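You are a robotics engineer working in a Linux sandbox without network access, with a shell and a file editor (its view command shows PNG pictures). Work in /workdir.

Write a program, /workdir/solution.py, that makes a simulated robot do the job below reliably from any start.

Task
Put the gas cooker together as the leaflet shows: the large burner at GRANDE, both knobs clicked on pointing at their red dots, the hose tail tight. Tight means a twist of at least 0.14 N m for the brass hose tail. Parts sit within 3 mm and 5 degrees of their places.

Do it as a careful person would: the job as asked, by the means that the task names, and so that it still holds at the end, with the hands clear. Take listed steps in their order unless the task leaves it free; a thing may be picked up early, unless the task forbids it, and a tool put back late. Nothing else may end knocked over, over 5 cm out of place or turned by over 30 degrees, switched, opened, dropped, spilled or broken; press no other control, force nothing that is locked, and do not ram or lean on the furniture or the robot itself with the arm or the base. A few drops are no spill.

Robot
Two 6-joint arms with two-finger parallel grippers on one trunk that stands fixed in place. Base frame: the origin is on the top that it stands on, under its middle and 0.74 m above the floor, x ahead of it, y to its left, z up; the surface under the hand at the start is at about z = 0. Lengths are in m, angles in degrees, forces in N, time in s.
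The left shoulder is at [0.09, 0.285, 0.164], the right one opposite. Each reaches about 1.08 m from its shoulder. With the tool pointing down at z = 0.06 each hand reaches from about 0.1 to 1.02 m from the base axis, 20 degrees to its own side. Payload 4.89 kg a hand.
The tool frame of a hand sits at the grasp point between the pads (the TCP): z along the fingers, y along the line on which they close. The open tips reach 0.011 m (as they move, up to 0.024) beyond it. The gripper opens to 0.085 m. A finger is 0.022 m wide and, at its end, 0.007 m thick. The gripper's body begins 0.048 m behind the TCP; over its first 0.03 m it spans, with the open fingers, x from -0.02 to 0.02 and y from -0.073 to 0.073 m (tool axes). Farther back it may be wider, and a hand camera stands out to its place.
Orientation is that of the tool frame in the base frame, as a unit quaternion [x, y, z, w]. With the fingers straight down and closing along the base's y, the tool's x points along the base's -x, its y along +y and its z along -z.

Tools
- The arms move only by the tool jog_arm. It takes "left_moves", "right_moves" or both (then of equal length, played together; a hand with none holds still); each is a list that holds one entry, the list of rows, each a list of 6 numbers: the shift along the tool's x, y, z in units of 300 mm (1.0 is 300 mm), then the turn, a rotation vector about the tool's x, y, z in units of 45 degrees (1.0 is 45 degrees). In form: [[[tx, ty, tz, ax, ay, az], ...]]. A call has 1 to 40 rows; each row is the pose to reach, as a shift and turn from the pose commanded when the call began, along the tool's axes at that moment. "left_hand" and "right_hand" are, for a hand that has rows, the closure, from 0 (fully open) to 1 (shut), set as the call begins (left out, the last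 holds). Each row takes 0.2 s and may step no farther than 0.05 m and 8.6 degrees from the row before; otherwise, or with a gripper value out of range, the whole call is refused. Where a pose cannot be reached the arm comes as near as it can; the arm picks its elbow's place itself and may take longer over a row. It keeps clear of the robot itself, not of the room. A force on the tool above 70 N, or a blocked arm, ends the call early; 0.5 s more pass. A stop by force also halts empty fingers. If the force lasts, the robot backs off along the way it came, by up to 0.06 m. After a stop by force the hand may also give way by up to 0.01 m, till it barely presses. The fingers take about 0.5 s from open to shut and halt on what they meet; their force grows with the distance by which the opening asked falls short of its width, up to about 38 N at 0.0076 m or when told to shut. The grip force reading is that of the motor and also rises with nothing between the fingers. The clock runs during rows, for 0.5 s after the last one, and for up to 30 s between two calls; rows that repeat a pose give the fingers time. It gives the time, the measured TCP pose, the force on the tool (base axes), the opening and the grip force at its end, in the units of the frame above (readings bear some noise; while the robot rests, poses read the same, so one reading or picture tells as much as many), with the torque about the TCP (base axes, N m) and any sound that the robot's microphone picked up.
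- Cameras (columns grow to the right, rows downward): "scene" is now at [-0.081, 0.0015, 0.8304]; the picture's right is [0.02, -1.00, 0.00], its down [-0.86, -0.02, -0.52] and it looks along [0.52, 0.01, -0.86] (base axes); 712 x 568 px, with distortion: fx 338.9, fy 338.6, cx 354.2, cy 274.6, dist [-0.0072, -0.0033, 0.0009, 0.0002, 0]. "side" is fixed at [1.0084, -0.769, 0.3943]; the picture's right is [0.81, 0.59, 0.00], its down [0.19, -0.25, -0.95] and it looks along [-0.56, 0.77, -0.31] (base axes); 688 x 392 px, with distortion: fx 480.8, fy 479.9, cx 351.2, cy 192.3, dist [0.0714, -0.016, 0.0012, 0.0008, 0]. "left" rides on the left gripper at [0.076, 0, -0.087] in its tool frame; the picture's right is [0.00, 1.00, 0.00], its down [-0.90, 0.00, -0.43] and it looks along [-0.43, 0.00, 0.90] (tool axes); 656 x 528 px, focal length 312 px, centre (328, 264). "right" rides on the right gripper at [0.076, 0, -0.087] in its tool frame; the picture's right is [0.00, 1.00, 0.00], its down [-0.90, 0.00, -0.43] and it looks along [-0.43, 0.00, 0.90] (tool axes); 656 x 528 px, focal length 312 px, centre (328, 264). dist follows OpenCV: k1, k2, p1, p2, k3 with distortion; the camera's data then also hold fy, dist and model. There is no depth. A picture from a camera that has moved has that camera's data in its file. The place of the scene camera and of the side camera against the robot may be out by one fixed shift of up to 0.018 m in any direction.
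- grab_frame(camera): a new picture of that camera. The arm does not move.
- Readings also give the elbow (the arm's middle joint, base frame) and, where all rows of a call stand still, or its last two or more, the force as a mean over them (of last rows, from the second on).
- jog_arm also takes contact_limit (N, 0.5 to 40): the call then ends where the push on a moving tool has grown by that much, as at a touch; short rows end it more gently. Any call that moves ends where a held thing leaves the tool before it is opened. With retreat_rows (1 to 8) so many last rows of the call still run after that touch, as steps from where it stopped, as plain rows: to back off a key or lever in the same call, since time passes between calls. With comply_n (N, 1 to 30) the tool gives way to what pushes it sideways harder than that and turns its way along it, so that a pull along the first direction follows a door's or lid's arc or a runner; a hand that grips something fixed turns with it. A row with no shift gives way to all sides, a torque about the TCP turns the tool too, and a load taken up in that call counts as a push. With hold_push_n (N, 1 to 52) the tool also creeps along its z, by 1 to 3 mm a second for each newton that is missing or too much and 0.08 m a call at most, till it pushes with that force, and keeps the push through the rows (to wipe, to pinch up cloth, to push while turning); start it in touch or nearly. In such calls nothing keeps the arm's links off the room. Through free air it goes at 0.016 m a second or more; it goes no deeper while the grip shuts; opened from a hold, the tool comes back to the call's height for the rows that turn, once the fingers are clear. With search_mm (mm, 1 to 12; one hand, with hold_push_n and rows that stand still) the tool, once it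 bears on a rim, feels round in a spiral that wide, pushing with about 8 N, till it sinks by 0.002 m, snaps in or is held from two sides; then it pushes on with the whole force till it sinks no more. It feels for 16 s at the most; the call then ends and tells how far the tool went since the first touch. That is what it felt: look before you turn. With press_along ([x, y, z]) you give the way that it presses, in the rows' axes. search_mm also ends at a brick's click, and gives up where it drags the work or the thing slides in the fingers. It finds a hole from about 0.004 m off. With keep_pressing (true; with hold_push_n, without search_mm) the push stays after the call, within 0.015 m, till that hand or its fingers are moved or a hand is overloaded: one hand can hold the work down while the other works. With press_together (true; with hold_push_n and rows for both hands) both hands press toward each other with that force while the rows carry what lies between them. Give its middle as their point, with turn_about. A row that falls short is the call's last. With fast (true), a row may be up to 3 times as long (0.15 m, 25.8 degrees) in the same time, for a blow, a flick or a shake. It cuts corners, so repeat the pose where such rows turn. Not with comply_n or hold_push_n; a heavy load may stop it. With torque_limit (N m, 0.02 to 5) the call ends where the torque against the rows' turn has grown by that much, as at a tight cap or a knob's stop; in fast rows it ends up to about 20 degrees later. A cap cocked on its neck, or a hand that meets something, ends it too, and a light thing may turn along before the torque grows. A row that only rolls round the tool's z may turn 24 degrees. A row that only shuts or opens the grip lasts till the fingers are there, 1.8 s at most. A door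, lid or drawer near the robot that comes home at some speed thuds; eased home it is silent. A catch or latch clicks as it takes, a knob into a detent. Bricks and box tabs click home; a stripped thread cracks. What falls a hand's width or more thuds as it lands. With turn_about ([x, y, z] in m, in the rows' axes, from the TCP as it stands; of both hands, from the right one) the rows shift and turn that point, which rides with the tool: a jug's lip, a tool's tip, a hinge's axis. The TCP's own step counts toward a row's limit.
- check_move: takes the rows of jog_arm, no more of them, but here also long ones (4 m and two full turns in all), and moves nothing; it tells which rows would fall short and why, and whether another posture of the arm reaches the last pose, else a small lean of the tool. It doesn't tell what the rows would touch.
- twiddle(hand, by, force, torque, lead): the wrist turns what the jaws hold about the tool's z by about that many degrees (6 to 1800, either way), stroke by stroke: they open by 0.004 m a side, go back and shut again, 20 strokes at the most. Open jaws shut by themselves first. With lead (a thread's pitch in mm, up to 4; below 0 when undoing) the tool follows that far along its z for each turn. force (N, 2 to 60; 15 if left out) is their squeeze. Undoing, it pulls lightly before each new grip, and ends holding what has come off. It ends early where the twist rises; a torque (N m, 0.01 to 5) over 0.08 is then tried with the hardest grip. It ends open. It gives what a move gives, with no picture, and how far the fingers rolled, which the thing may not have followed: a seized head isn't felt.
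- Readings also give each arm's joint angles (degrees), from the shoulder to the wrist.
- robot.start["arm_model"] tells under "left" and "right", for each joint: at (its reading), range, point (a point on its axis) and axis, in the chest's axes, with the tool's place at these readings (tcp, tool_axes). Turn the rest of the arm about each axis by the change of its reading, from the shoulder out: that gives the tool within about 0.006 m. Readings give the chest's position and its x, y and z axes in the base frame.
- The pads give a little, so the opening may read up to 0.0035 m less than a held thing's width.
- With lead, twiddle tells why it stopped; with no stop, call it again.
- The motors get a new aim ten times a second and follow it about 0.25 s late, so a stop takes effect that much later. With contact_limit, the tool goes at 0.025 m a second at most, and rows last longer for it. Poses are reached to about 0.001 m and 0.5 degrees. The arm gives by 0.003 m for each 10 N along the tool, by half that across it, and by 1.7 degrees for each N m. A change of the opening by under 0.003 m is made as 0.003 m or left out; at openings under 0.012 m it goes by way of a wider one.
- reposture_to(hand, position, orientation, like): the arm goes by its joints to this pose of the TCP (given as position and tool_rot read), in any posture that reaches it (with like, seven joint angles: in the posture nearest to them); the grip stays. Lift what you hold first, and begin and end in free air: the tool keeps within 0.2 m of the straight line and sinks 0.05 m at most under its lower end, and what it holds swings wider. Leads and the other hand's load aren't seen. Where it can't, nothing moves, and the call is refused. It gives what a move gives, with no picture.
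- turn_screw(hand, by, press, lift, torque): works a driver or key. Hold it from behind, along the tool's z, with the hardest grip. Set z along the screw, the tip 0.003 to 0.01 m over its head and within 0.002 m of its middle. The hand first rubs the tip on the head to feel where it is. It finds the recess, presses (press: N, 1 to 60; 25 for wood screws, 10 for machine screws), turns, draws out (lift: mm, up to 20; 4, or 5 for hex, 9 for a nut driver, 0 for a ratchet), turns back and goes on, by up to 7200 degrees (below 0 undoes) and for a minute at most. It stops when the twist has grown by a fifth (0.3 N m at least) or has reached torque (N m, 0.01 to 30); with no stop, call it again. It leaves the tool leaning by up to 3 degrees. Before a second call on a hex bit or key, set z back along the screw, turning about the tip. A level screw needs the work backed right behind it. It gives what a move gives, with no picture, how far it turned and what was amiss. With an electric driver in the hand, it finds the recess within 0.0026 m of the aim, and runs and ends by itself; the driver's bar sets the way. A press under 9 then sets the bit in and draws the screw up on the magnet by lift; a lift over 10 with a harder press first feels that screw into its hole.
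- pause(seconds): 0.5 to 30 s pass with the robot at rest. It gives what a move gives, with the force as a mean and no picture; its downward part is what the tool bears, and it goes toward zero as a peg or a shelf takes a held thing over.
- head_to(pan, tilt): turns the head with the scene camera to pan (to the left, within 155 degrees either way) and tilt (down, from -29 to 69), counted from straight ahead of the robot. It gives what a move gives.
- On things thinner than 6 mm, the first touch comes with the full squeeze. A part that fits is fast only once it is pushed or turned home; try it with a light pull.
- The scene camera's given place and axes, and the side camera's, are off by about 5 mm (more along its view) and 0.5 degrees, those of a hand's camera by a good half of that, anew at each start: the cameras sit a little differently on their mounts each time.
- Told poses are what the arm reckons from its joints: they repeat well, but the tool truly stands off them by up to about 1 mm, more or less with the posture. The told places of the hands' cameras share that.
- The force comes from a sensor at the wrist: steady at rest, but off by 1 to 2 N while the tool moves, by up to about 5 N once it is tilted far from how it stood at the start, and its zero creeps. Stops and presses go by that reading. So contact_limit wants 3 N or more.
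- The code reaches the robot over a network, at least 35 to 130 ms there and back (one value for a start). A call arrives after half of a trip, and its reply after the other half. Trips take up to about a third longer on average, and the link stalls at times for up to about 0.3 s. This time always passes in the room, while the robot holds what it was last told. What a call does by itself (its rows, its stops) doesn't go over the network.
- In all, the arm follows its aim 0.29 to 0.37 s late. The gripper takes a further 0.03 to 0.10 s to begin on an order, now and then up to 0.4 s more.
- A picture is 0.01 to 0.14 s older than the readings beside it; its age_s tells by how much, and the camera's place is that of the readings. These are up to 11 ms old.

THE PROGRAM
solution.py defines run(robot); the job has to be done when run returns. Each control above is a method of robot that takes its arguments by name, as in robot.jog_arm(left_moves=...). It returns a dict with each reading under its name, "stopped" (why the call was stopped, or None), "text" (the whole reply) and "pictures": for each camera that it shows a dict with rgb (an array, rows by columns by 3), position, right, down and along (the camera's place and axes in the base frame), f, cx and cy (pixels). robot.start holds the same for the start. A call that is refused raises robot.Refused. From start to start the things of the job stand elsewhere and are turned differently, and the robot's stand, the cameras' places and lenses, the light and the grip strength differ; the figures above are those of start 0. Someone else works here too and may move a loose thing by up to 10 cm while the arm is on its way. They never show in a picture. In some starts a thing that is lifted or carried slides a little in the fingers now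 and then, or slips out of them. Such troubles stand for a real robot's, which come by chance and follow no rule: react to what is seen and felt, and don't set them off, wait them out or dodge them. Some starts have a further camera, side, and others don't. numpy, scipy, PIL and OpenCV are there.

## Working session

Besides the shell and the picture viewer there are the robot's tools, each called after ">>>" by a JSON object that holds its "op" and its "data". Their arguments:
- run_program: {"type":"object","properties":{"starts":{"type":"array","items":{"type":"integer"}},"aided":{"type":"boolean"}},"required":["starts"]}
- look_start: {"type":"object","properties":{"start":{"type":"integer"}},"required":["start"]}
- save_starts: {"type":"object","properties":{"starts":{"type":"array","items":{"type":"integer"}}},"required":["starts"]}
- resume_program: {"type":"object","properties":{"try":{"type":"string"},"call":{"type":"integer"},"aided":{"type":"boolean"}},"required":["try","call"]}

Start 0 reads:
t: 0.0
left_position: [0.6786, 0.4183, 0.2787]
left_tool_rot: [0.001, 1.0, 0.0, 0.0]
left_force: [0.0, 0.0, 0.0]
left_wrist_torque: [0.0, 0.0, 0.0]
left_width: 0.0853
left_grip_force: 0.2
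left_joint angles: [-12.4, 15.7, 0.0, 81.9, 97.6, 90.0, -12.4]
left_elbow: [0.1739, 0.438, 0.5731]
right_position: [0.468, -0.078, 0.3534]
right_tool_rot: [0.0, 1.0, 0.0, -0.001]
right_force: [0.0, 0.0, 0.0]
right_wrist_torque: [0.0, 0.0, 0.0]
right_width: 0.0853
right_grip_force: 0.0
right_joint angles: [25.4, 3.2, 0.0, 85.8, 88.9, 90.0, 25.4]
right_elbow: [0.078, -0.403, 0.588]
chest position: [0.0001, 0.0, 0.1639]
chest axes: [[1.0, -0.0004, 0.0], [0.0004, 1.0, 0.0], [0.0, 0.0, 1.0]]
head pan, tilt: [1.1, 58.9]
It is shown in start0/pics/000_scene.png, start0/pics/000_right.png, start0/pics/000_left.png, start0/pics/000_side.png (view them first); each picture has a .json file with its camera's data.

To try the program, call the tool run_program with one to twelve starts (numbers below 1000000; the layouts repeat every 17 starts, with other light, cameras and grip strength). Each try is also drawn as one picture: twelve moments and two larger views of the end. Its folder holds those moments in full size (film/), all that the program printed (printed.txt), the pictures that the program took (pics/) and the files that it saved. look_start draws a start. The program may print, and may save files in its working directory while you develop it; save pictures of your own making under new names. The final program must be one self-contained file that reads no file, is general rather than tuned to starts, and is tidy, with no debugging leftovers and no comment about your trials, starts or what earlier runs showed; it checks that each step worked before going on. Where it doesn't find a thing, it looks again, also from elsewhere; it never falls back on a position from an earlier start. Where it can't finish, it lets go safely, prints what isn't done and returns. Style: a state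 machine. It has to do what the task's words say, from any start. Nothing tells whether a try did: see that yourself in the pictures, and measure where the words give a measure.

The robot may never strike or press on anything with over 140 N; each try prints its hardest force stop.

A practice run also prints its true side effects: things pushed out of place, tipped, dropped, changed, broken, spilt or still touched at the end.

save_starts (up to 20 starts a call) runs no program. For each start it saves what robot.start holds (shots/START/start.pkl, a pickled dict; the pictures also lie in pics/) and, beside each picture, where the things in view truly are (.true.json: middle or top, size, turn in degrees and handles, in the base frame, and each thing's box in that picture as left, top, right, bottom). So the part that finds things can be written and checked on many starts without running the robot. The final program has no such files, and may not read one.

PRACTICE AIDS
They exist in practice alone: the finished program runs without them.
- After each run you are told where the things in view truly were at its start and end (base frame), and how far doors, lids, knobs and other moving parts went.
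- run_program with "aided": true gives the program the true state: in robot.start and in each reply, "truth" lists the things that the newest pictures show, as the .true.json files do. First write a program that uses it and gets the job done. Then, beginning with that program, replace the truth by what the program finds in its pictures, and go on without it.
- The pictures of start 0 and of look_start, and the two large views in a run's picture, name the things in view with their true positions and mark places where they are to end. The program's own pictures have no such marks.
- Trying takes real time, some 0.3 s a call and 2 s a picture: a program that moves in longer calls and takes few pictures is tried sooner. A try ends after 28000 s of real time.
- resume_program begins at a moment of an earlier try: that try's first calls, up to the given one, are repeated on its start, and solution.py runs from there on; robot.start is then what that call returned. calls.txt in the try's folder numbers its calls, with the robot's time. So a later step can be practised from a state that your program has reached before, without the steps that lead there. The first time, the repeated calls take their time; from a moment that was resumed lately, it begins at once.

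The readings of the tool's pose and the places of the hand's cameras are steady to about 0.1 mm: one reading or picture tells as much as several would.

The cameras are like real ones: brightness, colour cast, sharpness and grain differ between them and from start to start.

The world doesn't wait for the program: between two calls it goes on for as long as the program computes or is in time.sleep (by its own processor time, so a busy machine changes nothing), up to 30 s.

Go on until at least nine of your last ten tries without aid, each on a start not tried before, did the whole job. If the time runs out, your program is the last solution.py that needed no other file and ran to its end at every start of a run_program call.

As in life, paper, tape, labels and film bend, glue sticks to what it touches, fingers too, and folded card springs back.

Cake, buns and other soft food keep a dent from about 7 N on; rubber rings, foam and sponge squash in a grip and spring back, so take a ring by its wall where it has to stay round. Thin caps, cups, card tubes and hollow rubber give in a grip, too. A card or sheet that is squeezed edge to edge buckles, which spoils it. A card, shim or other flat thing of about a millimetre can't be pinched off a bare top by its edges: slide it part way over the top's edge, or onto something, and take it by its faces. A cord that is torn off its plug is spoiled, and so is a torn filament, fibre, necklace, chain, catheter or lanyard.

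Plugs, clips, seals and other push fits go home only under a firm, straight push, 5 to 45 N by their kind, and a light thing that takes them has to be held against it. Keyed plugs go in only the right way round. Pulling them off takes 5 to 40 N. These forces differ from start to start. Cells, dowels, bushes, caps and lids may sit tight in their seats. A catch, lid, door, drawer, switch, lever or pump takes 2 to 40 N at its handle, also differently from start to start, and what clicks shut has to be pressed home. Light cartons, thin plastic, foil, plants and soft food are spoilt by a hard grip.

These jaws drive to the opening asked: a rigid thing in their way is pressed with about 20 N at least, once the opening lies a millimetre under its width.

```bash
cd /workdir; ls -laR . | head -50; cat start0/pics/*.json
```

```text
.:
total 16
drwxr-xr-x  4 agent agent 4096 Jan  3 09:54 .
drwxr-xr-x 22 root  root  4096 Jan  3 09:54 ..
drwxr-xr-x  2 agent agent 4096 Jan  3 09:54 pics
drwxr-xr-x  3 agent agent 4096 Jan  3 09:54 start0

./pics:
total 8
drwxr-xr-x 2 agent agent 4096 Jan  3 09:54 .
drwxr-xr-x 4 agent agent 4096 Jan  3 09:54 ..

./start0:
total 12
drwxr-xr-x 3 agent agent 4096 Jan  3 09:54 .
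drwxr-xr-x 4 agent agent 4096 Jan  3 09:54 ..
drwxr-xr-x 2 agent agent 4096 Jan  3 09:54 pics

./start0/pics:
total 1852
drwxr-xr-x 2 agent agent   4096 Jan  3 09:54 .
drwxr-xr-x 3 agent agent   4096 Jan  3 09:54 ..
-rw-r--r-- 1 agent agent    194 Jan  1  1970 000_left.json
-rw-r--r-- 1 agent agent 388784 Jan  1  1970 000_left.png
-rw-r--r-- 1 agent agent    194 Jan  1  1970 000_right.json
-rw-r--r-- 1 agent agent 489327 Jan  1  1970 000_right.png
-rw-r--r-- 1 agent agent    277 Jan  1  1970 000_scene.json
-rw-r--r-- 1 agent agent 546462 Jan  1  1970 000_scene.png
-rw-r--r-- 1 agent agent    274 Jan  1  1970 000_side.json
-rw-r--r-- 1 agent agent 440608 Jan  1  1970 000_side.png
{"position": [0.6023, 0.4183, 0.3644], "right": [0.0021, 1.0, 0.0013], "down": [0.9026, -0.0024, 0.4305], "along": [0.4305, 0.0002, -0.9026], "f": 312.0, "cx": 328.0, "cy": 264.0, "age_s": 0.05}{"position": [0.3906, -0.0779, 0.44], "right": [0.0018, 1.0, 0.0015], "down": [0.9032, -0.0023, 0.4292], "along": [0.4292, 0.0006, -0.9032], "f": 312.0, "cx": 328.0, "cy": 264.0, "age_s": 0.032}{"position": [-0.081, 0.0015, 0.8304], "right": [0.0182, -0.9998, 0.0], "down": [-0.8562, -0.0156, -0.5164], "along": [0.5163, 0.0094, -0.8563], "f": 338.9, "cx": 354.2, "cy": 274.6, "fy": 338.6, "dist": [-0.0072, -0.0033, 0.0009, 0.0002, 0], "model": "radial", "age_s": 0.032}{"position": [1.0084, -0.769, 0.3943], "right": [0.8059, 0.5921, 0.0], "down": [0.1854, -0.2524, -0.9497], "along": [-0.5623, 0.7653, -0.3132], "f": 480.8, "cx": 351.2, "cy": 192.3, "fy": 479.9, "dist": [0.0714, -0.016, 0.0012, 0.0008, 0], "model": "radial", "age_s": 0.093}
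```

View /workdir/start0/pics/000_scene.png

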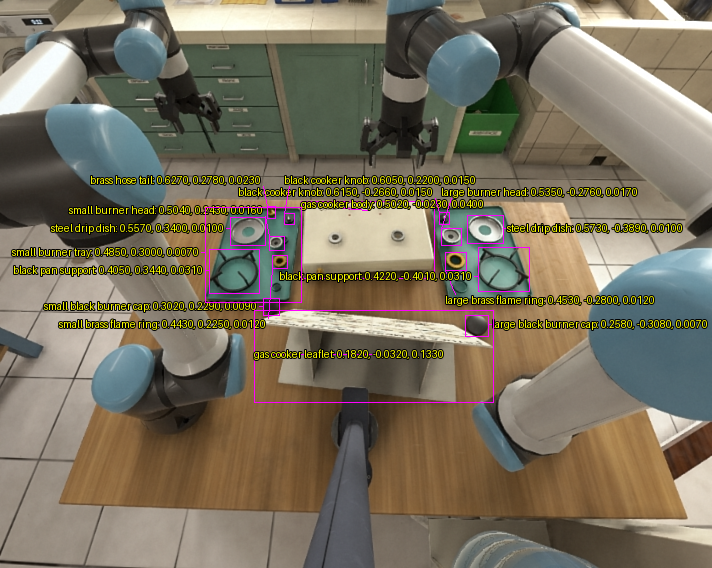

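View /workdir/start0/pics/000_right.png

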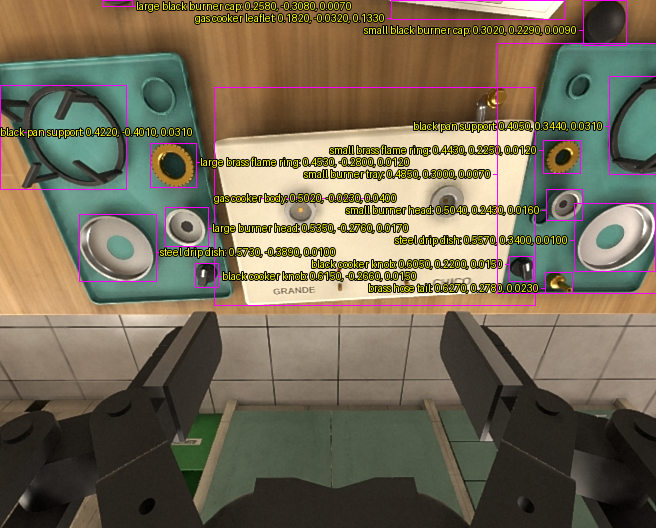

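View /workdir/start0/pics/000_left.png

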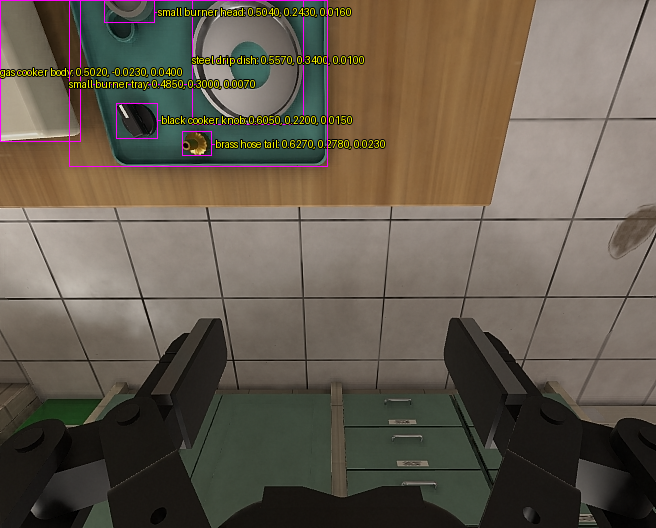

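View /workdir/start0/pics/000_side.png

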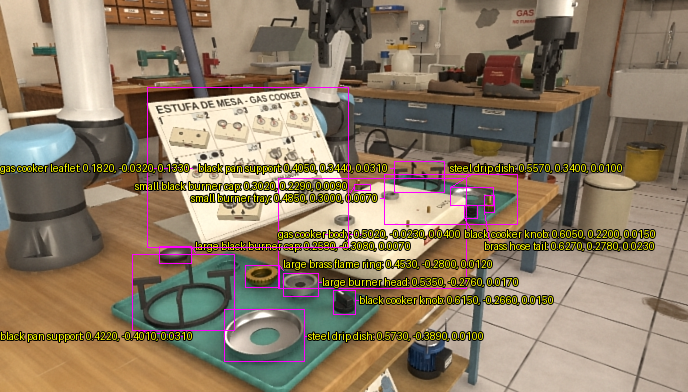

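>>> {"op": "save_starts", "data": {"starts": [0,1,2,3,4,5,6,7,8,9,10,11,12,13,14,15,16]}}

```text
shots/0: start.pkl, pics/000_scene.true.json, pics/000_right.true.json, pics/000_left.true.json, pics/000_side.true.json
shots/1: start.pkl, pics/000_scene.true.json, pics/000_right.true.json, pics/000_left.true.json, pics/000_side.true.json
shots/2: start.pkl, pics/000_scene.true.json, pics/000_right.true.json, pics/000_left.true.json, pics/000_side.true.json
shots/3: start.pkl, pics/000_scene.true.json, pics/000_right.true.json, pics/000_left.true.json, pics/000_side.true.json
shots/4: start.pkl, pics/000_scene.true.json, pics/000_right.true.json, pics/000_left.true.json, pics/000_side.true.json
shots/5: start.pkl, pics/000_scene.true.json, pics/000_right.true.json, pics/000_left.true.json, pics/000_side.true.json
shots/6: start.pkl, pics/000_scene.true.json, pics/000_right.true.json, pics/000_left.true.json, pics/000_side.true.json
shots/7: start.pkl, pics/000_scene.true.json, pics/000_right.true.json, pics/000_left.true.json, pics/000_side.true.json
shots/8: start.pkl, pics/000_scene.true.json, pics/000_right.true.json, pics/000_left.true.json, pics/000_side.true.json
shots/9: start.pkl, pics/000_scene.true.json, pics/000_right.true.json, pics/000_left.true.json, pics/000_side.true.json
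shots/10: start.pkl, pics/000_scene.true.json, pics/000_right.true.json, pics/000_left.true.json, pics/000_side.true.json
shots/11: start.pkl, pics/000_scene.true.json, pics/000_right.true.json, pics/000_left.true.json, pics/000_side.true.json
shots/12: start.pkl, pics/000_scene.true.json, pics/000_right.true.json, pics/000_left.true.json, pics/000_side.true.json
shots/13: start.pkl, pics/000_scene.true.json, pics/000_right.true.json, pics/000_left.true.json, pics/000_side.true.json
shots/14: start.pkl, pics/000_scene.true.json, pics/000_right.true.json, pics/000_left.true.json, pics/000_side.true.json
shots/15: start.pkl, pics/000_scene.true.json, pics/000_right.true.json, pics/000_left.true.json, pics/000_side.true.json
shots/16: start.pkl, pics/000_scene.true.json, pics/000_right.true.json, pics/000_left.true.json, pics/000_side.true.json
```

```bash
cd /workdir; nproc; free -g; python3 -c "import cv2, scipy, numpy, sys; print(cv2.__version__, scipy.__version__, numpy.__version__, sys.version)"; pip list 2>/dev/null
```

```text
2
               total        used        free      shared  buff/cache   available
Mem:               3           0           3           0           0           3
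Swap:              0           0           0
4.12.0 1.16.1 2.3.5 3.13.15 (main, Aug  5 2026, 12:25:43) [GCC 15.3.0]
```

```bash
cd /workdir; ls -R shots/0 shots/1; cat shots/0/pics/000_scene.true.json; echo; cat shots/0/pics/000_right.true.json; echo; python3 -c "
import pickle
d=pickle.load(open('shots/0/start.pkl','rb'))
for k,v in d.items():
    if k=='pictures':
        for c,p in v.items(): print(c,{a:(b if a!='rgb' else b.shape) for a,b in p.items()})
    else: print(k,v)
"
```

```text
shots/0:
pics
start.pkl

shots/0/pics:
000_left.json
000_left.png
000_left.true.json
000_right.json
000_right.png
000_right.true.json
000_scene.json
000_scene.png
000_scene.true.json
000_side.json
000_side.png
000_side.true.json

shots/1:
pics
start.pkl

shots/1/pics:
000_left.json
000_left.png
000_left.true.json
000_right.json
000_right.png
000_right.true.json
000_scene.json
000_scene.png
000_scene.true.json
000_side.json
000_side.png
000_side.true.json
{"time_s": 0.0, "things": [{"name": "gas cooker body", "centre": [0.502, -0.023, 0.04], "size": [0.36, 0.254, 0.079], "yaw": 93.0, "tilt": 0, "foot_top_z": [0.0, 0.079], "box": [301, 201, 434, 278]}, {"name": "steel drip dish", "centre": [0.573, -0.389, 0.01], "size": [0.104, 0.104, 0.012], "yaw": 93.0, "tilt": 0, "foot_top_z": [0.004, 0.016], "box": [467, 215, 503, 243]}, {"name": "large burner head", "centre": [0.535, -0.276, 0.017], "size": [0.054, 0.054, 0.023], "yaw": 93.0, "tilt": 0, "foot_top_z": [0.005, 0.028], "box": [441, 228, 461, 245]}, {"name": "large brass flame ring", "centre": [0.453, -0.28, 0.012], "size": [0.054, 0.054, 0.015], "yaw": 93.0, "tilt": 0, "foot_top_z": [0.004, 0.019], "box": [445, 252, 466, 270]}, {"name": "large black burner cap", "centre": [0.258, -0.308, 0.007], "size": [0.056, 0.056, 0.014], "yaw":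 -151.0, "tilt": 0, "foot_top_z": [0.0, 0.014], "box": [465, 315, 488, 336]}, {"name": "black pan support", "centre": [0.422, -0.401, 0.031], "size": [0.12, 0.12, 0.054], "yaw": 93.0, "tilt": 0, "foot_top_z": [0.004, 0.058], "box": [478, 247, 529, 291]}, {"name": "steel drip dish", "centre": [0.557, 0.34, 0.01], "size": [0.104, 0.104, 0.012], "yaw": 90.0, "tilt": 0, "foot_top_z": [0.004, 0.016], "box": [230, 217, 265, 245]}, {"name": "small burner head", "centre": [0.504, 0.243, 0.016], "size": [0.04, 0.04, 0.023], "yaw": -57.0, "tilt": 3, "foot_top_z": [0.003, 0.029], "box": [269, 236, 284, 250]}, {"name": "small brass flame ring", "centre": [0.443, 0.225, 0.012], "size": [0.04, 0.04, 0.015], "yaw": 90.0, "tilt": 0, "foot_top_z": [0.004, 0.019], "box": [272, 255, 287, 268]}, {"name": "small black burner cap", "centre": [0.302, 0.229, 0.009], "size": [0.042, 0.042, 0.014], "yaw": 156.0, "tilt": 16, "foot_top_z": [-0.005, 0.023], "box": [263, 298, 279, 315]}, {"name": "black pan support", "centre": [0.405, 0.344, 0.031], "size": [0.12, 0.12, 0.054], "yaw": 90.0, "tilt": 0, "foot_top_z": [0.004, 0.058], "box": [209, 249, 259, 293]}, {"name": "black cooker knob", "centre": [0.615, -0.266, 0.015], "size": [0.032, 0.032, 0.022], "yaw": 73.0, "tilt": 0, "foot_top_z": [0.004, 0.026], "box": [439, 212, 449, 224]}, {"name": "black cooker knob", "centre": [0.605, 0.22, 0.015], "size": [0.032, 0.032, 0.022], "yaw": 110.0, "tilt": 0, "foot_top_z": [0.004, 0.026], "box": [284, 213, 294, 224]}, {"name": "brass hose tail", "centre": [0.627, 0.278, 0.023], "size": [0.023, 0.023, 0.038], "yaw": 90.0, "tilt": 0, "foot_top_z": [0.004, 0.042], "box": [267, 206, 275, 218]}, {"name": "small burner tray", "centre": [0.485, 0.3, 0.007], "size": [0.23, 0.33, 0.013], "yaw": 90.0, "tilt": 0, "foot_top_z":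 [0.0, 0.013], "box": [205, 207, 301, 302]}, {"name": "gas cooker leaflet", "centre": [0.182, -0.032, 0.133], "size": [0.42, 0.193, 0.265], "yaw": 85.0, "tilt": 0, "foot_top_z": [0.0, 0.265], "box": [254, 310, 493, 402]}]}
{"time_s": 0.0, "things": [{"name": "gas cooker body", "centre": [0.502, -0.023, 0.04], "size": [0.36, 0.254, 0.079], "yaw": 93.0, "tilt": 0, "foot_top_z": [0.0, 0.079], "box": [214, 87, 535, 305]}, {"name": "steel drip dish", "centre": [0.573, -0.389, 0.01], "size": [0.104, 0.104, 0.012], "yaw": 93.0, "tilt": 0, "foot_top_z": [0.004, 0.016], "box": [79, 214, 156, 281]}, {"name": "large burner head", "centre": [0.535, -0.276, 0.017], "size": [0.054, 0.054, 0.023], "yaw": 93.0, "tilt": 0, "foot_top_z": [0.005, 0.028], "box": [165, 207, 208, 246]}, {"name": "large brass flame ring", "centre": [0.453, -0.28, 0.012], "size": [0.054, 0.054, 0.015], "yaw": 93.0, "tilt": 0, "foot_top_z": [0.004, 0.019], "box": [150, 143, 196, 187]}, {"name": "large black burner cap", "centre": [0.258, -0.308, 0.007], "size": [0.056, 0.056, 0.014], "yaw": -151.0, "tilt": 0, "foot_top_z": [0.0, 0.014], "box": [102, 0, 132, 6]}, {"name": "black pan support", "centre": [0.422, -0.401, 0.031], "size": [0.12, 0.12, 0.054], "yaw": 93.0, "tilt": 0, "foot_top_z": [0.004, 0.058], "box": [0, 85, 126, 189]}, {"name": "steel drip dish", "centre": [0.557, 0.34, 0.01], "size": [0.104, 0.104, 0.012], "yaw": 90.0, "tilt": 0, "foot_top_z": [0.004, 0.016], "box": [574, 203, 655, 271]}, {"name": "small burner head", "centre": [0.504, 0.243, 0.016], "size": [0.04, 0.04, 0.023], "yaw": -57.0, "tilt": 3, "foot_top_z": [0.003, 0.029], "box": [546, 189, 582, 220]}, {"name": "small brass flame ring", "centre": [0.443, 0.225, 0.012], "size": [0.04, 0.04, 0.015], "yaw": 90.0, "tilt": 0, "foot_top_z": [0.004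, 0.019], "box": [543, 140, 580, 173]}, {"name": "small black burner cap", "centre": [0.302, 0.229, 0.009], "size": [0.042, 0.042, 0.014], "yaw": 156.0, "tilt": 16, "foot_top_z": [-0.005, 0.023], "box": [583, 0, 626, 45]}, {"name": "black pan support", "centre": [0.405, 0.344, 0.031], "size": [0.12, 0.12, 0.054], "yaw": 90.0, "tilt": 0, "foot_top_z": [0.004, 0.058], "box": [609, 76, 656, 174]}, {"name": "black cooker knob", "centre": [0.615, -0.266, 0.015], "size": [0.032, 0.032, 0.022], "yaw": 73.0, "tilt": 0, "foot_top_z": [0.004, 0.026], "box": [195, 263, 218, 287]}, {"name": "black cooker knob", "centre": [0.605, 0.22, 0.015], "size": [0.032, 0.032, 0.022], "yaw": 110.0, "tilt": 0, "foot_top_z": [0.004, 0.026], "box": [509, 256, 533, 281]}, {"name": "brass hose tail", "centre": [0.627, 0.278, 0.023], "size": [0.023, 0.023, 0.038], "yaw": 90.0, "tilt": 0, "foot_top_z": [0.004, 0.042], "box": [545, 272, 572, 293]}, {"name": "small burner tray", "centre": [0.485, 0.3, 0.007], "size": [0.23, 0.33, 0.013], "yaw": 90.0, "tilt": 0, "foot_top_z": [0.0, 0.013], "box": [497, 43, 656, 293]}, {"name": "gas cooker leaflet", "centre": [0.182, -0.032, 0.133], "size": [0.42, 0.193, 0.265], "yaw": 85.0, "tilt": 0, "foot_top_z": [0.0, 0.265], "box": [391, 0, 564, 19]}]}
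stopped None
text t: 0.0
left_position: [0.6786, 0.4183, 0.2787]
left_tool_rot: [0.001, 1.0, 0.0, 0.0]
left_force: [0.0, 0.0, 0.0]
left_wrist_torque: [0.0, 0.0, 0.0]
left_width: 0.0853
left_grip_force: 0.2
left_joint angles: [-12.4, 15.7, 0.0, 81.9, 97.6, 90.0, -12.4]
left_elbow: [0.1739, 0.438, 0.5731]
right_position: [0.468, -0.078, 0.3534]
right_tool_rot: [0.0, 1.0, 0.0, -0.001]
right_force: [0.0, 0.0, 0.0]
right_wrist_torque: [0.0, 0.0, 0.0]
right_width: 0.0853
right_grip_force: 0.0
right_joint angles: [25.4, 3.2, 0.0, 85.8, 88.9, 90.0, 25.4]
right_elbow: [0.078, -0.403, 0.588]
chest position: [0.0001, 0.0, 0.1639]
chest axes: [[1.0, -0.0004, 0.0], [0.0004, 1.0, 0.0], [0.0, 0.0, 1.0]]
head pan, tilt: [1.1, 58.9]
t 0.0
left_position [0.6786, 0.4183, 0.2787]
left_tool_rot [0.001, 1.0, 0.0, 0.0]
left_force [0.0, 0.0, 0.0]
left_wrist_torque [0.0, 0.0, 0.0]
left_width 0.0853
left_grip_force 0.2
left_joint angles [-12.4, 15.7, 0.0, 81.9, 97.6, 90.0, -12.4]
left_elbow [0.1739, 0.438, 0.5731]
right_position [0.468, -0.078, 0.3534]
right_tool_rot [0.0, 1.0, 0.0, -0.001]
right_force [0.0, 0.0, 0.0]
right_wrist_torque [0.0, 0.0, 0.0]
right_width 0.0853
right_grip_force 0.0
right_joint angles [25.4, 3.2, 0.0, 85.8, 88.9, 90.0, 25.4]
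right_elbow [0.078, -0.403, 0.588]
chest position [0.0001, 0.0, 0.1639]
chest axes [[1.0, -0.0004, 0.0], [0.0004, 1.0, 0.0], [0.0, 0.0, 1.0]]
head pan, tilt [1.1, 58.9]
scene {'position': array([-0.081 ,  0.0015,  0.8304]), 'right': array([ 0.0182, -0.9998,  0.    ]), 'down': array([-0.8562, -0.0156, -0.5164]), 'along': array([ 0.5163,  0.0094, -0.8563]), 'f': 338.9, 'cx': 354.2, 'cy': 274.6, 'fy': 338.6, 'dist': array([-0.0072, -0.0033,  0.0009,  0.0002,  0.    ]), 'model': 'radial', 'age_s': 0.032, 'rgb': (568, 712, 3)}
right {'position': array([ 0.3906, -0.0779,  0.44  ]), 'right': array([0.0018, 1.    , 0.0015]), 'down': array([ 0.9032, -0.0023,  0.4292]), 'along': array([ 4.292e-01,  6.000e-04, -9.032e-01]), 'f': 312.0, 'cx': 328.0, 'cy': 264.0, 'age_s': 0.032, 'rgb': (528, 656, 3)}
left {'position': array([0.6023, 0.4183, 0.3644]), 'right': array([0.0021, 1.    , 0.0013]), 'down': array([ 0.9026, -0.0024,  0.4305]), 'along': array([ 4.305e-01,  2.000e-04, -9.026e-01]), 'f': 312.0, 'cx': 328.0, 'cy': 264.0, 'age_s': 0.05, 'rgb': (528, 656, 3)}
side {'position': array([ 1.0084, -0.769 ,  0.3943]), 'right': array([0.8059, 0.5921, 0.    ]), 'down': array([ 0.1854, -0.2524, -0.9497]), 'along': array([-0.5623,  0.7653, -0.3132]), 'f': 480.8, 'cx': 351.2, 'cy': 192.3, 'fy': 479.9, 'dist': array([ 0.0714, -0.016 ,  0.0012,  0.0008,  0.    ]), 'model': 'radial', 'age_s': 0.093, 'rgb': (392, 688, 3)}
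arm_model {'left': {'at': [-12.4, 15.74, 0.0, 81.9, 97.63, 90.0, -12.43], 'range': [[-170.0, 170.0], [-95.0, 112.0], [0.0, 0.0], [2.0, 164.0], [-66.0, 273.0], [-170.0, 170.0], [-175.0, 175.0]], 'point': [[0.06, 0.42, 0.0], [0.0896, 0.2852, 0.0], [0.0896, 0.2852, 0.0], [0.1741, 0.4379, 0.4091], [0.5536, 0.5214, 0.3569], [0.5808, 0.3973, 0.3569], [0.6785, 0.4188, 0.2569]], 'axis': [[0.0, 0.0, -1.0], [-0.2147, 0.9767, 0.0], [0.0, 0.0, 0.0], [-0.2147, 0.9767, 0.0], [0.2147, -0.9767, 0.0], [0.9767, 0.2147, -0.0002], [0.0002, 0.0001, 1.0]], 'slides': [False, False, False, False, False, False, False], 'tcp': [0.6785, 0.4188, 0.1149], 'tool_axes': [[-1.0, 0.0005, 0.0002], [0.0005, 1.0, -0.0001], [-0.0002, -0.0001, -1.0]]}, 'right': {'at': [25.39, 3.22, 0.0, 85.75, 88.89, 89.95, 25.39], 'range': [[-170.0, 170.0], [-95.0, 112.0], [0.0, 0.0], [2.0, 164.0], [-66.0, 273.0], [-170.0, 170.0], [-175.0, 175.0]], 'point': [[0.06, -0.42, 0.0], [0.0008, -0.2953, 0.0], [0.0008, -0.2953, 0.0], [0.0786, -0.4034, 0.4244], [0.4326, -0.2354, 0.4314], [0.3782, -0.1207, 0.4314], [0.4684, -0.0778, 0.3313]], 'axis': [[0.0, 0.0, 1.0], [-0.4287, 0.9034, 0.0], [0.0, 0.0, 0.0], [-0.4287, 0.9034, 0.0], [0.4287, -0.9034, 0.0], [-0.9034, -0.4287, 0.0014], [-0.0016, 0.0001, -1.0]], 'slides': [False, False, False, False, False, False, False], 'tcp': [0.4681, -0.0778, 0.1892], 'tool_axes': [[-1.0, 0.0, 0.0016], [0.0, 1.0, 0.0001], [-0.0016, 0.0001, -1.0]]}}
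```

```bash
cd /workdir; mkdir -p view; cat > tools.py <<'E'
import json, pickle, glob, numpy as np, cv2
def montage(imgs, cols, path, scale=1.0):
    h=max(i.shape[0] for i in imgs); w=max(i.shape[1] for i in imgs)
    rows=(len(imgs)+cols-1)//cols
    M=np.zeros((rows*h,cols*w,3),np.uint8)
    for k,i in enumerate(imgs):
        M[k//cols*h:k//cols*h+i.shape[0],k%cols*w:k%cols*w+i.shape[1]]=i
    if scale!=1: M=cv2.resize(M,None,fx=scale,fy=scale,interpolation=cv2.INTER_CUBIC if scale>1 else cv2.INTER_AREA)
    cv2.imwrite(path,M)
E
python3 -c "
from tools import *
ims=[]
for s in range(17):
    i=cv2.imread(f'shots/{s}/pics/000_scene.png'); print(s,i.shape)
    i=i[120:440,130:590].copy()
    cv2.putText(i,str(s),(5,20),0,0.7,(0,0,255),2)
    ims.append(i)
montage(ims[:9],3,'view/m1.png',1.3)
montage(ims[9:],3,'view/m2.png',1.3)
for s in range(17):
    T={}
    for f in glob.glob(f'shots/{s}/pics/*.true.json'):
        for t in json.load(open(f))['things']:
            T[(t['name'],tuple(t['centre']))]=t
    print('---',s)
    for k in sorted(T): t=T[k]; print('  ',t['name'],t['centre'],t['size'],t['yaw'],t['tilt'],t['foot_top_z']) if s<4 else None
"
```

```text
0 (568, 712, 3)
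1 (568, 712, 3)
2 (568, 712, 3)
3 (568, 712, 3)
4 (568, 712, 3)
5 (568, 712, 3)
6 (568, 712, 3)
7 (568, 712, 3)
8 (568, 712, 3)
9 (568, 712, 3)
10 (568, 712, 3)
11 (568, 712, 3)
12 (568, 712, 3)
13 (568, 712, 3)
14 (568, 712, 3)
15 (568, 712, 3)
16 (568, 712, 3)
--- 0
   black cooker knob [0.605, 0.22, 0.015] [0.032, 0.032, 0.022] 110.0 0 [0.004, 0.026]
   black cooker knob [0.615, -0.266, 0.015] [0.032, 0.032, 0.022] 73.0 0 [0.004, 0.026]
   black pan support [0.405, 0.344, 0.031] [0.12, 0.12, 0.054] 90.0 0 [0.004, 0.058]
   black pan support [0.422, -0.401, 0.031] [0.12, 0.12, 0.054] 93.0 0 [0.004, 0.058]
   brass hose tail [0.627, 0.278, 0.023] [0.023, 0.023, 0.038] 90.0 0 [0.004, 0.042]
   gas cooker body [0.502, -0.023, 0.04] [0.36, 0.254, 0.079] 93.0 0 [0.0, 0.079]
   gas cooker leaflet [0.182, -0.032, 0.133] [0.42, 0.193, 0.265] 85.0 0 [0.0, 0.265]
   large black burner cap [0.258, -0.308, 0.007] [0.056, 0.056, 0.014] -151.0 0 [0.0, 0.014]
   large brass flame ring [0.453, -0.28, 0.012] [0.054, 0.054, 0.015] 93.0 0 [0.004, 0.019]
   large burner head [0.535, -0.276, 0.017] [0.054, 0.054, 0.023] 93.0 0 [0.005, 0.028]
   small black burner cap [0.302, 0.229, 0.009] [0.042, 0.042, 0.014] 156.0 16 [-0.005, 0.023]
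   small brass flame ring [0.443, 0.225, 0.012] [0.04, 0.04, 0.015] 90.0 0 [0.004, 0.019]
   small burner head [0.504, 0.243, 0.016] [0.04, 0.04, 0.023] -57.0 3 [0.003, 0.029]
   small burner tray [0.485, 0.3, 0.007] [0.23, 0.33, 0.013] 90.0 0 [0.0, 0.013]
   steel drip dish [0.557, 0.34, 0.01] [0.104, 0.104, 0.012] 90.0 0 [0.004, 0.016]
   steel drip dish [0.573, -0.389, 0.01] [0.104, 0.104, 0.012] 93.0 0 [0.004, 0.016]
--- 1
   black cooker knob [0.605, -0.28, 0.015] [0.032, 0.032, 0.022] 70.0 0 [0.004, 0.026]
   black cooker knob [0.614, 0.207, 0.015] [0.032, 0.032, 0.022] 111.0 0 [0.004, 0.026]
   black pan support [0.405, -0.404, 0.031] [0.12, 0.12, 0.054] 90.0 0 [0.004, 0.058]
   black pan support [0.411, 0.326, 0.031] [0.12, 0.12, 0.054] 91.0 0 [0.004, 0.058]
   brass hose tail [0.635, 0.266, 0.023] [0.023, 0.023, 0.038] 91.0 0 [0.004, 0.042]
   gas cooker body [0.5, -0.044, 0.04] [0.36, 0.254, 0.079] 89.0 0 [0.0, 0.079]
   gas cooker leaflet [0.177, -0.012, 0.133] [0.42, 0.193, 0.265] 87.0 0 [0.0, 0.265]
   large black burner cap [0.251, -0.292, 0.007] [0.056, 0.056, 0.014] 142.0 0 [0.0, 0.014]
   large brass flame ring [0.443, -0.285, 0.012] [0.054, 0.054, 0.015] 90.0 0 [0.004, 0.019]
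   large burner head [0.525, -0.285, 0.017] [0.054, 0.054, 0.023] 90.0 0 [0.005, 0.028]
   small black burner cap [0.35, 0.209, 0.013] [0.042, 0.042, 0.014] 75.0 3 [0.005, 0.021]
   small brass flame ring [0.452, 0.208, 0.012] [0.04, 0.04, 0.015] 91.0 0 [0.004, 0.019]
   small burner head [0.51, 0.183, 0.016] [0.04, 0.04, 0.023] -101.0 7 [0.002, 0.031]
   small burner tray [0.493, 0.284, 0.007] [0.23, 0.33, 0.013] 91.0 0 [0.0, 0.013]
   steel drip dish [0.541, -0.385, 0.01] [0.104, 0.104, 0.012] 81.0 0 [0.004, 0.016]
   steel drip dish [0.563, 0.326, 0.01] [0.104, 0.104, 0.012] 91.0 0 [0.004, 0.016]
--- 2
   black cooker knob [0.605, -0.28, 0.015] [0.032, 0.032, 0.022] 70.0 0 [0.004, 0.026]
   black cooker knob [0.605, 0.22, 0.015] [0.032, 0.032, 0.022] 110.0 0 [0.004, 0.026]
   black pan support [0.405, -0.404, 0.031] [0.12, 0.12, 0.054] 90.0 0 [0.004, 0.058]
   black pan support [0.405, 0.344, 0.031] [0.12, 0.12, 0.054] 90.0 0 [0.004, 0.058]
   brass hose tail [0.627, 0.278, 0.023] [0.023, 0.023, 0.038] 90.0 0 [0.004, 0.042]
   gas cooker body [0.468, -0.04, 0.04] [0.36, 0.254, 0.079] 92.0 0 [0.0, 0.079]
   large black burner cap [0.363, -0.285, 0.012] [0.056, 0.056, 0.014] 90.0 0 [0.005, 0.019]
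   large brass flame ring [0.443, -0.285, 0.012] [0.054, 0.054, 0.015] 90.0 0 [0.004, 0.019]
   large burner head [0.525, -0.285, 0.017] [0.054, 0.054, 0.023] 90.0 0 [0.005, 0.028]
   large burner tray [0.485, -0.36, 0.007] [0.23, 0.33, 0.013] 90.0 0 [0.0, 0.013]
   small black burner cap [0.334, 0.225, 0.013] [0.042, 0.042, 0.014] -10.0 4 [0.005, 0.022]
   small brass flame ring [0.42, 0.246, 0.012] [0.04, 0.04, 0.015] -171.0 0 [0.004, 0.019]
   small burner head [0.545, 0.234, 0.016] [0.04, 0.04, 0.023] -155.0 3 [0.003, 0.029]
   small burner tray [0.485, 0.3, 0.007] [0.23, 0.33, 0.013] 90.0 0 [0.0, 0.013]
   steel drip dish [0.557, 0.34, 0.01] [0.104, 0.104, 0.012] 90.0 0 [0.004, 0.016]
   steel drip dish [0.569, -0.417, 0.01] [0.104, 0.104, 0.012] 58.0 0 [0.004, 0.016]
--- 3
   black cooker knob [0.605, -0.28, 0.015] [0.032, 0.032, 0.022] 70.0 0 [0.004, 0.026]
   black cooker knob [0.605, 0.22, 0.015] [0.032, 0.032, 0.022] 110.0 0 [0.004, 0.026]
   black pan support [0.405, -0.404, 0.031] [0.12, 0.12, 0.054] 90.0 0 [0.004, 0.058]
   black pan support [0.405, 0.344, 0.031] [0.12, 0.12, 0.054] 90.0 0 [0.004, 0.058]
   brass hose tail [0.627, 0.278, 0.023] [0.023, 0.023, 0.038] 90.0 0 [0.004, 0.042]
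   gas cooker body [0.457, -0.033, 0.04] [0.36, 0.254, 0.079] -85.0 0 [0.0, 0.079]
   large black burner cap [0.363, -0.285, 0.012] [0.056, 0.056, 0.014] 90.0 0 [0.005, 0.019]
   large brass flame ring [0.443, -0.285, 0.012] [0.054, 0.054, 0.015] 90.0 0 [0.004, 0.019]
   large burner head [0.525, -0.285, 0.017] [0.054, 0.054, 0.023] 90.0 0 [0.005, 0.028]
   large burner tray [0.485, -0.36, 0.007] [0.23, 0.33, 0.013] 90.0 0 [0.0, 0.013]
   small black burner cap [0.306, 0.255, 0.009] [0.042, 0.042, 0.014] -87.0 19 [-0.005, 0.023]
   small brass flame ring [0.443, 0.225, 0.012] [0.04, 0.04, 0.015] 90.0 0 [0.004, 0.019]
   small burner head [0.501, 0.199, 0.016] [0.04, 0.04, 0.023] -8.0 7 [0.002, 0.03]
   small burner tray [0.485, 0.3, 0.007] [0.23, 0.33, 0.013] 90.0 0 [0.0, 0.013]
   steel drip dish [0.557, -0.4, 0.01] [0.104, 0.104, 0.012] 90.0 0 [0.004, 0.016]
   steel drip dish [0.557, 0.34, 0.01] [0.104, 0.104, 0.012] 90.0 0 [0.004, 0.016]
--- 4
--- 5
--- 6
--- 7
--- 8
--- 9
--- 10
--- 11
--- 12
--- 13
--- 14
--- 15
--- 16
```

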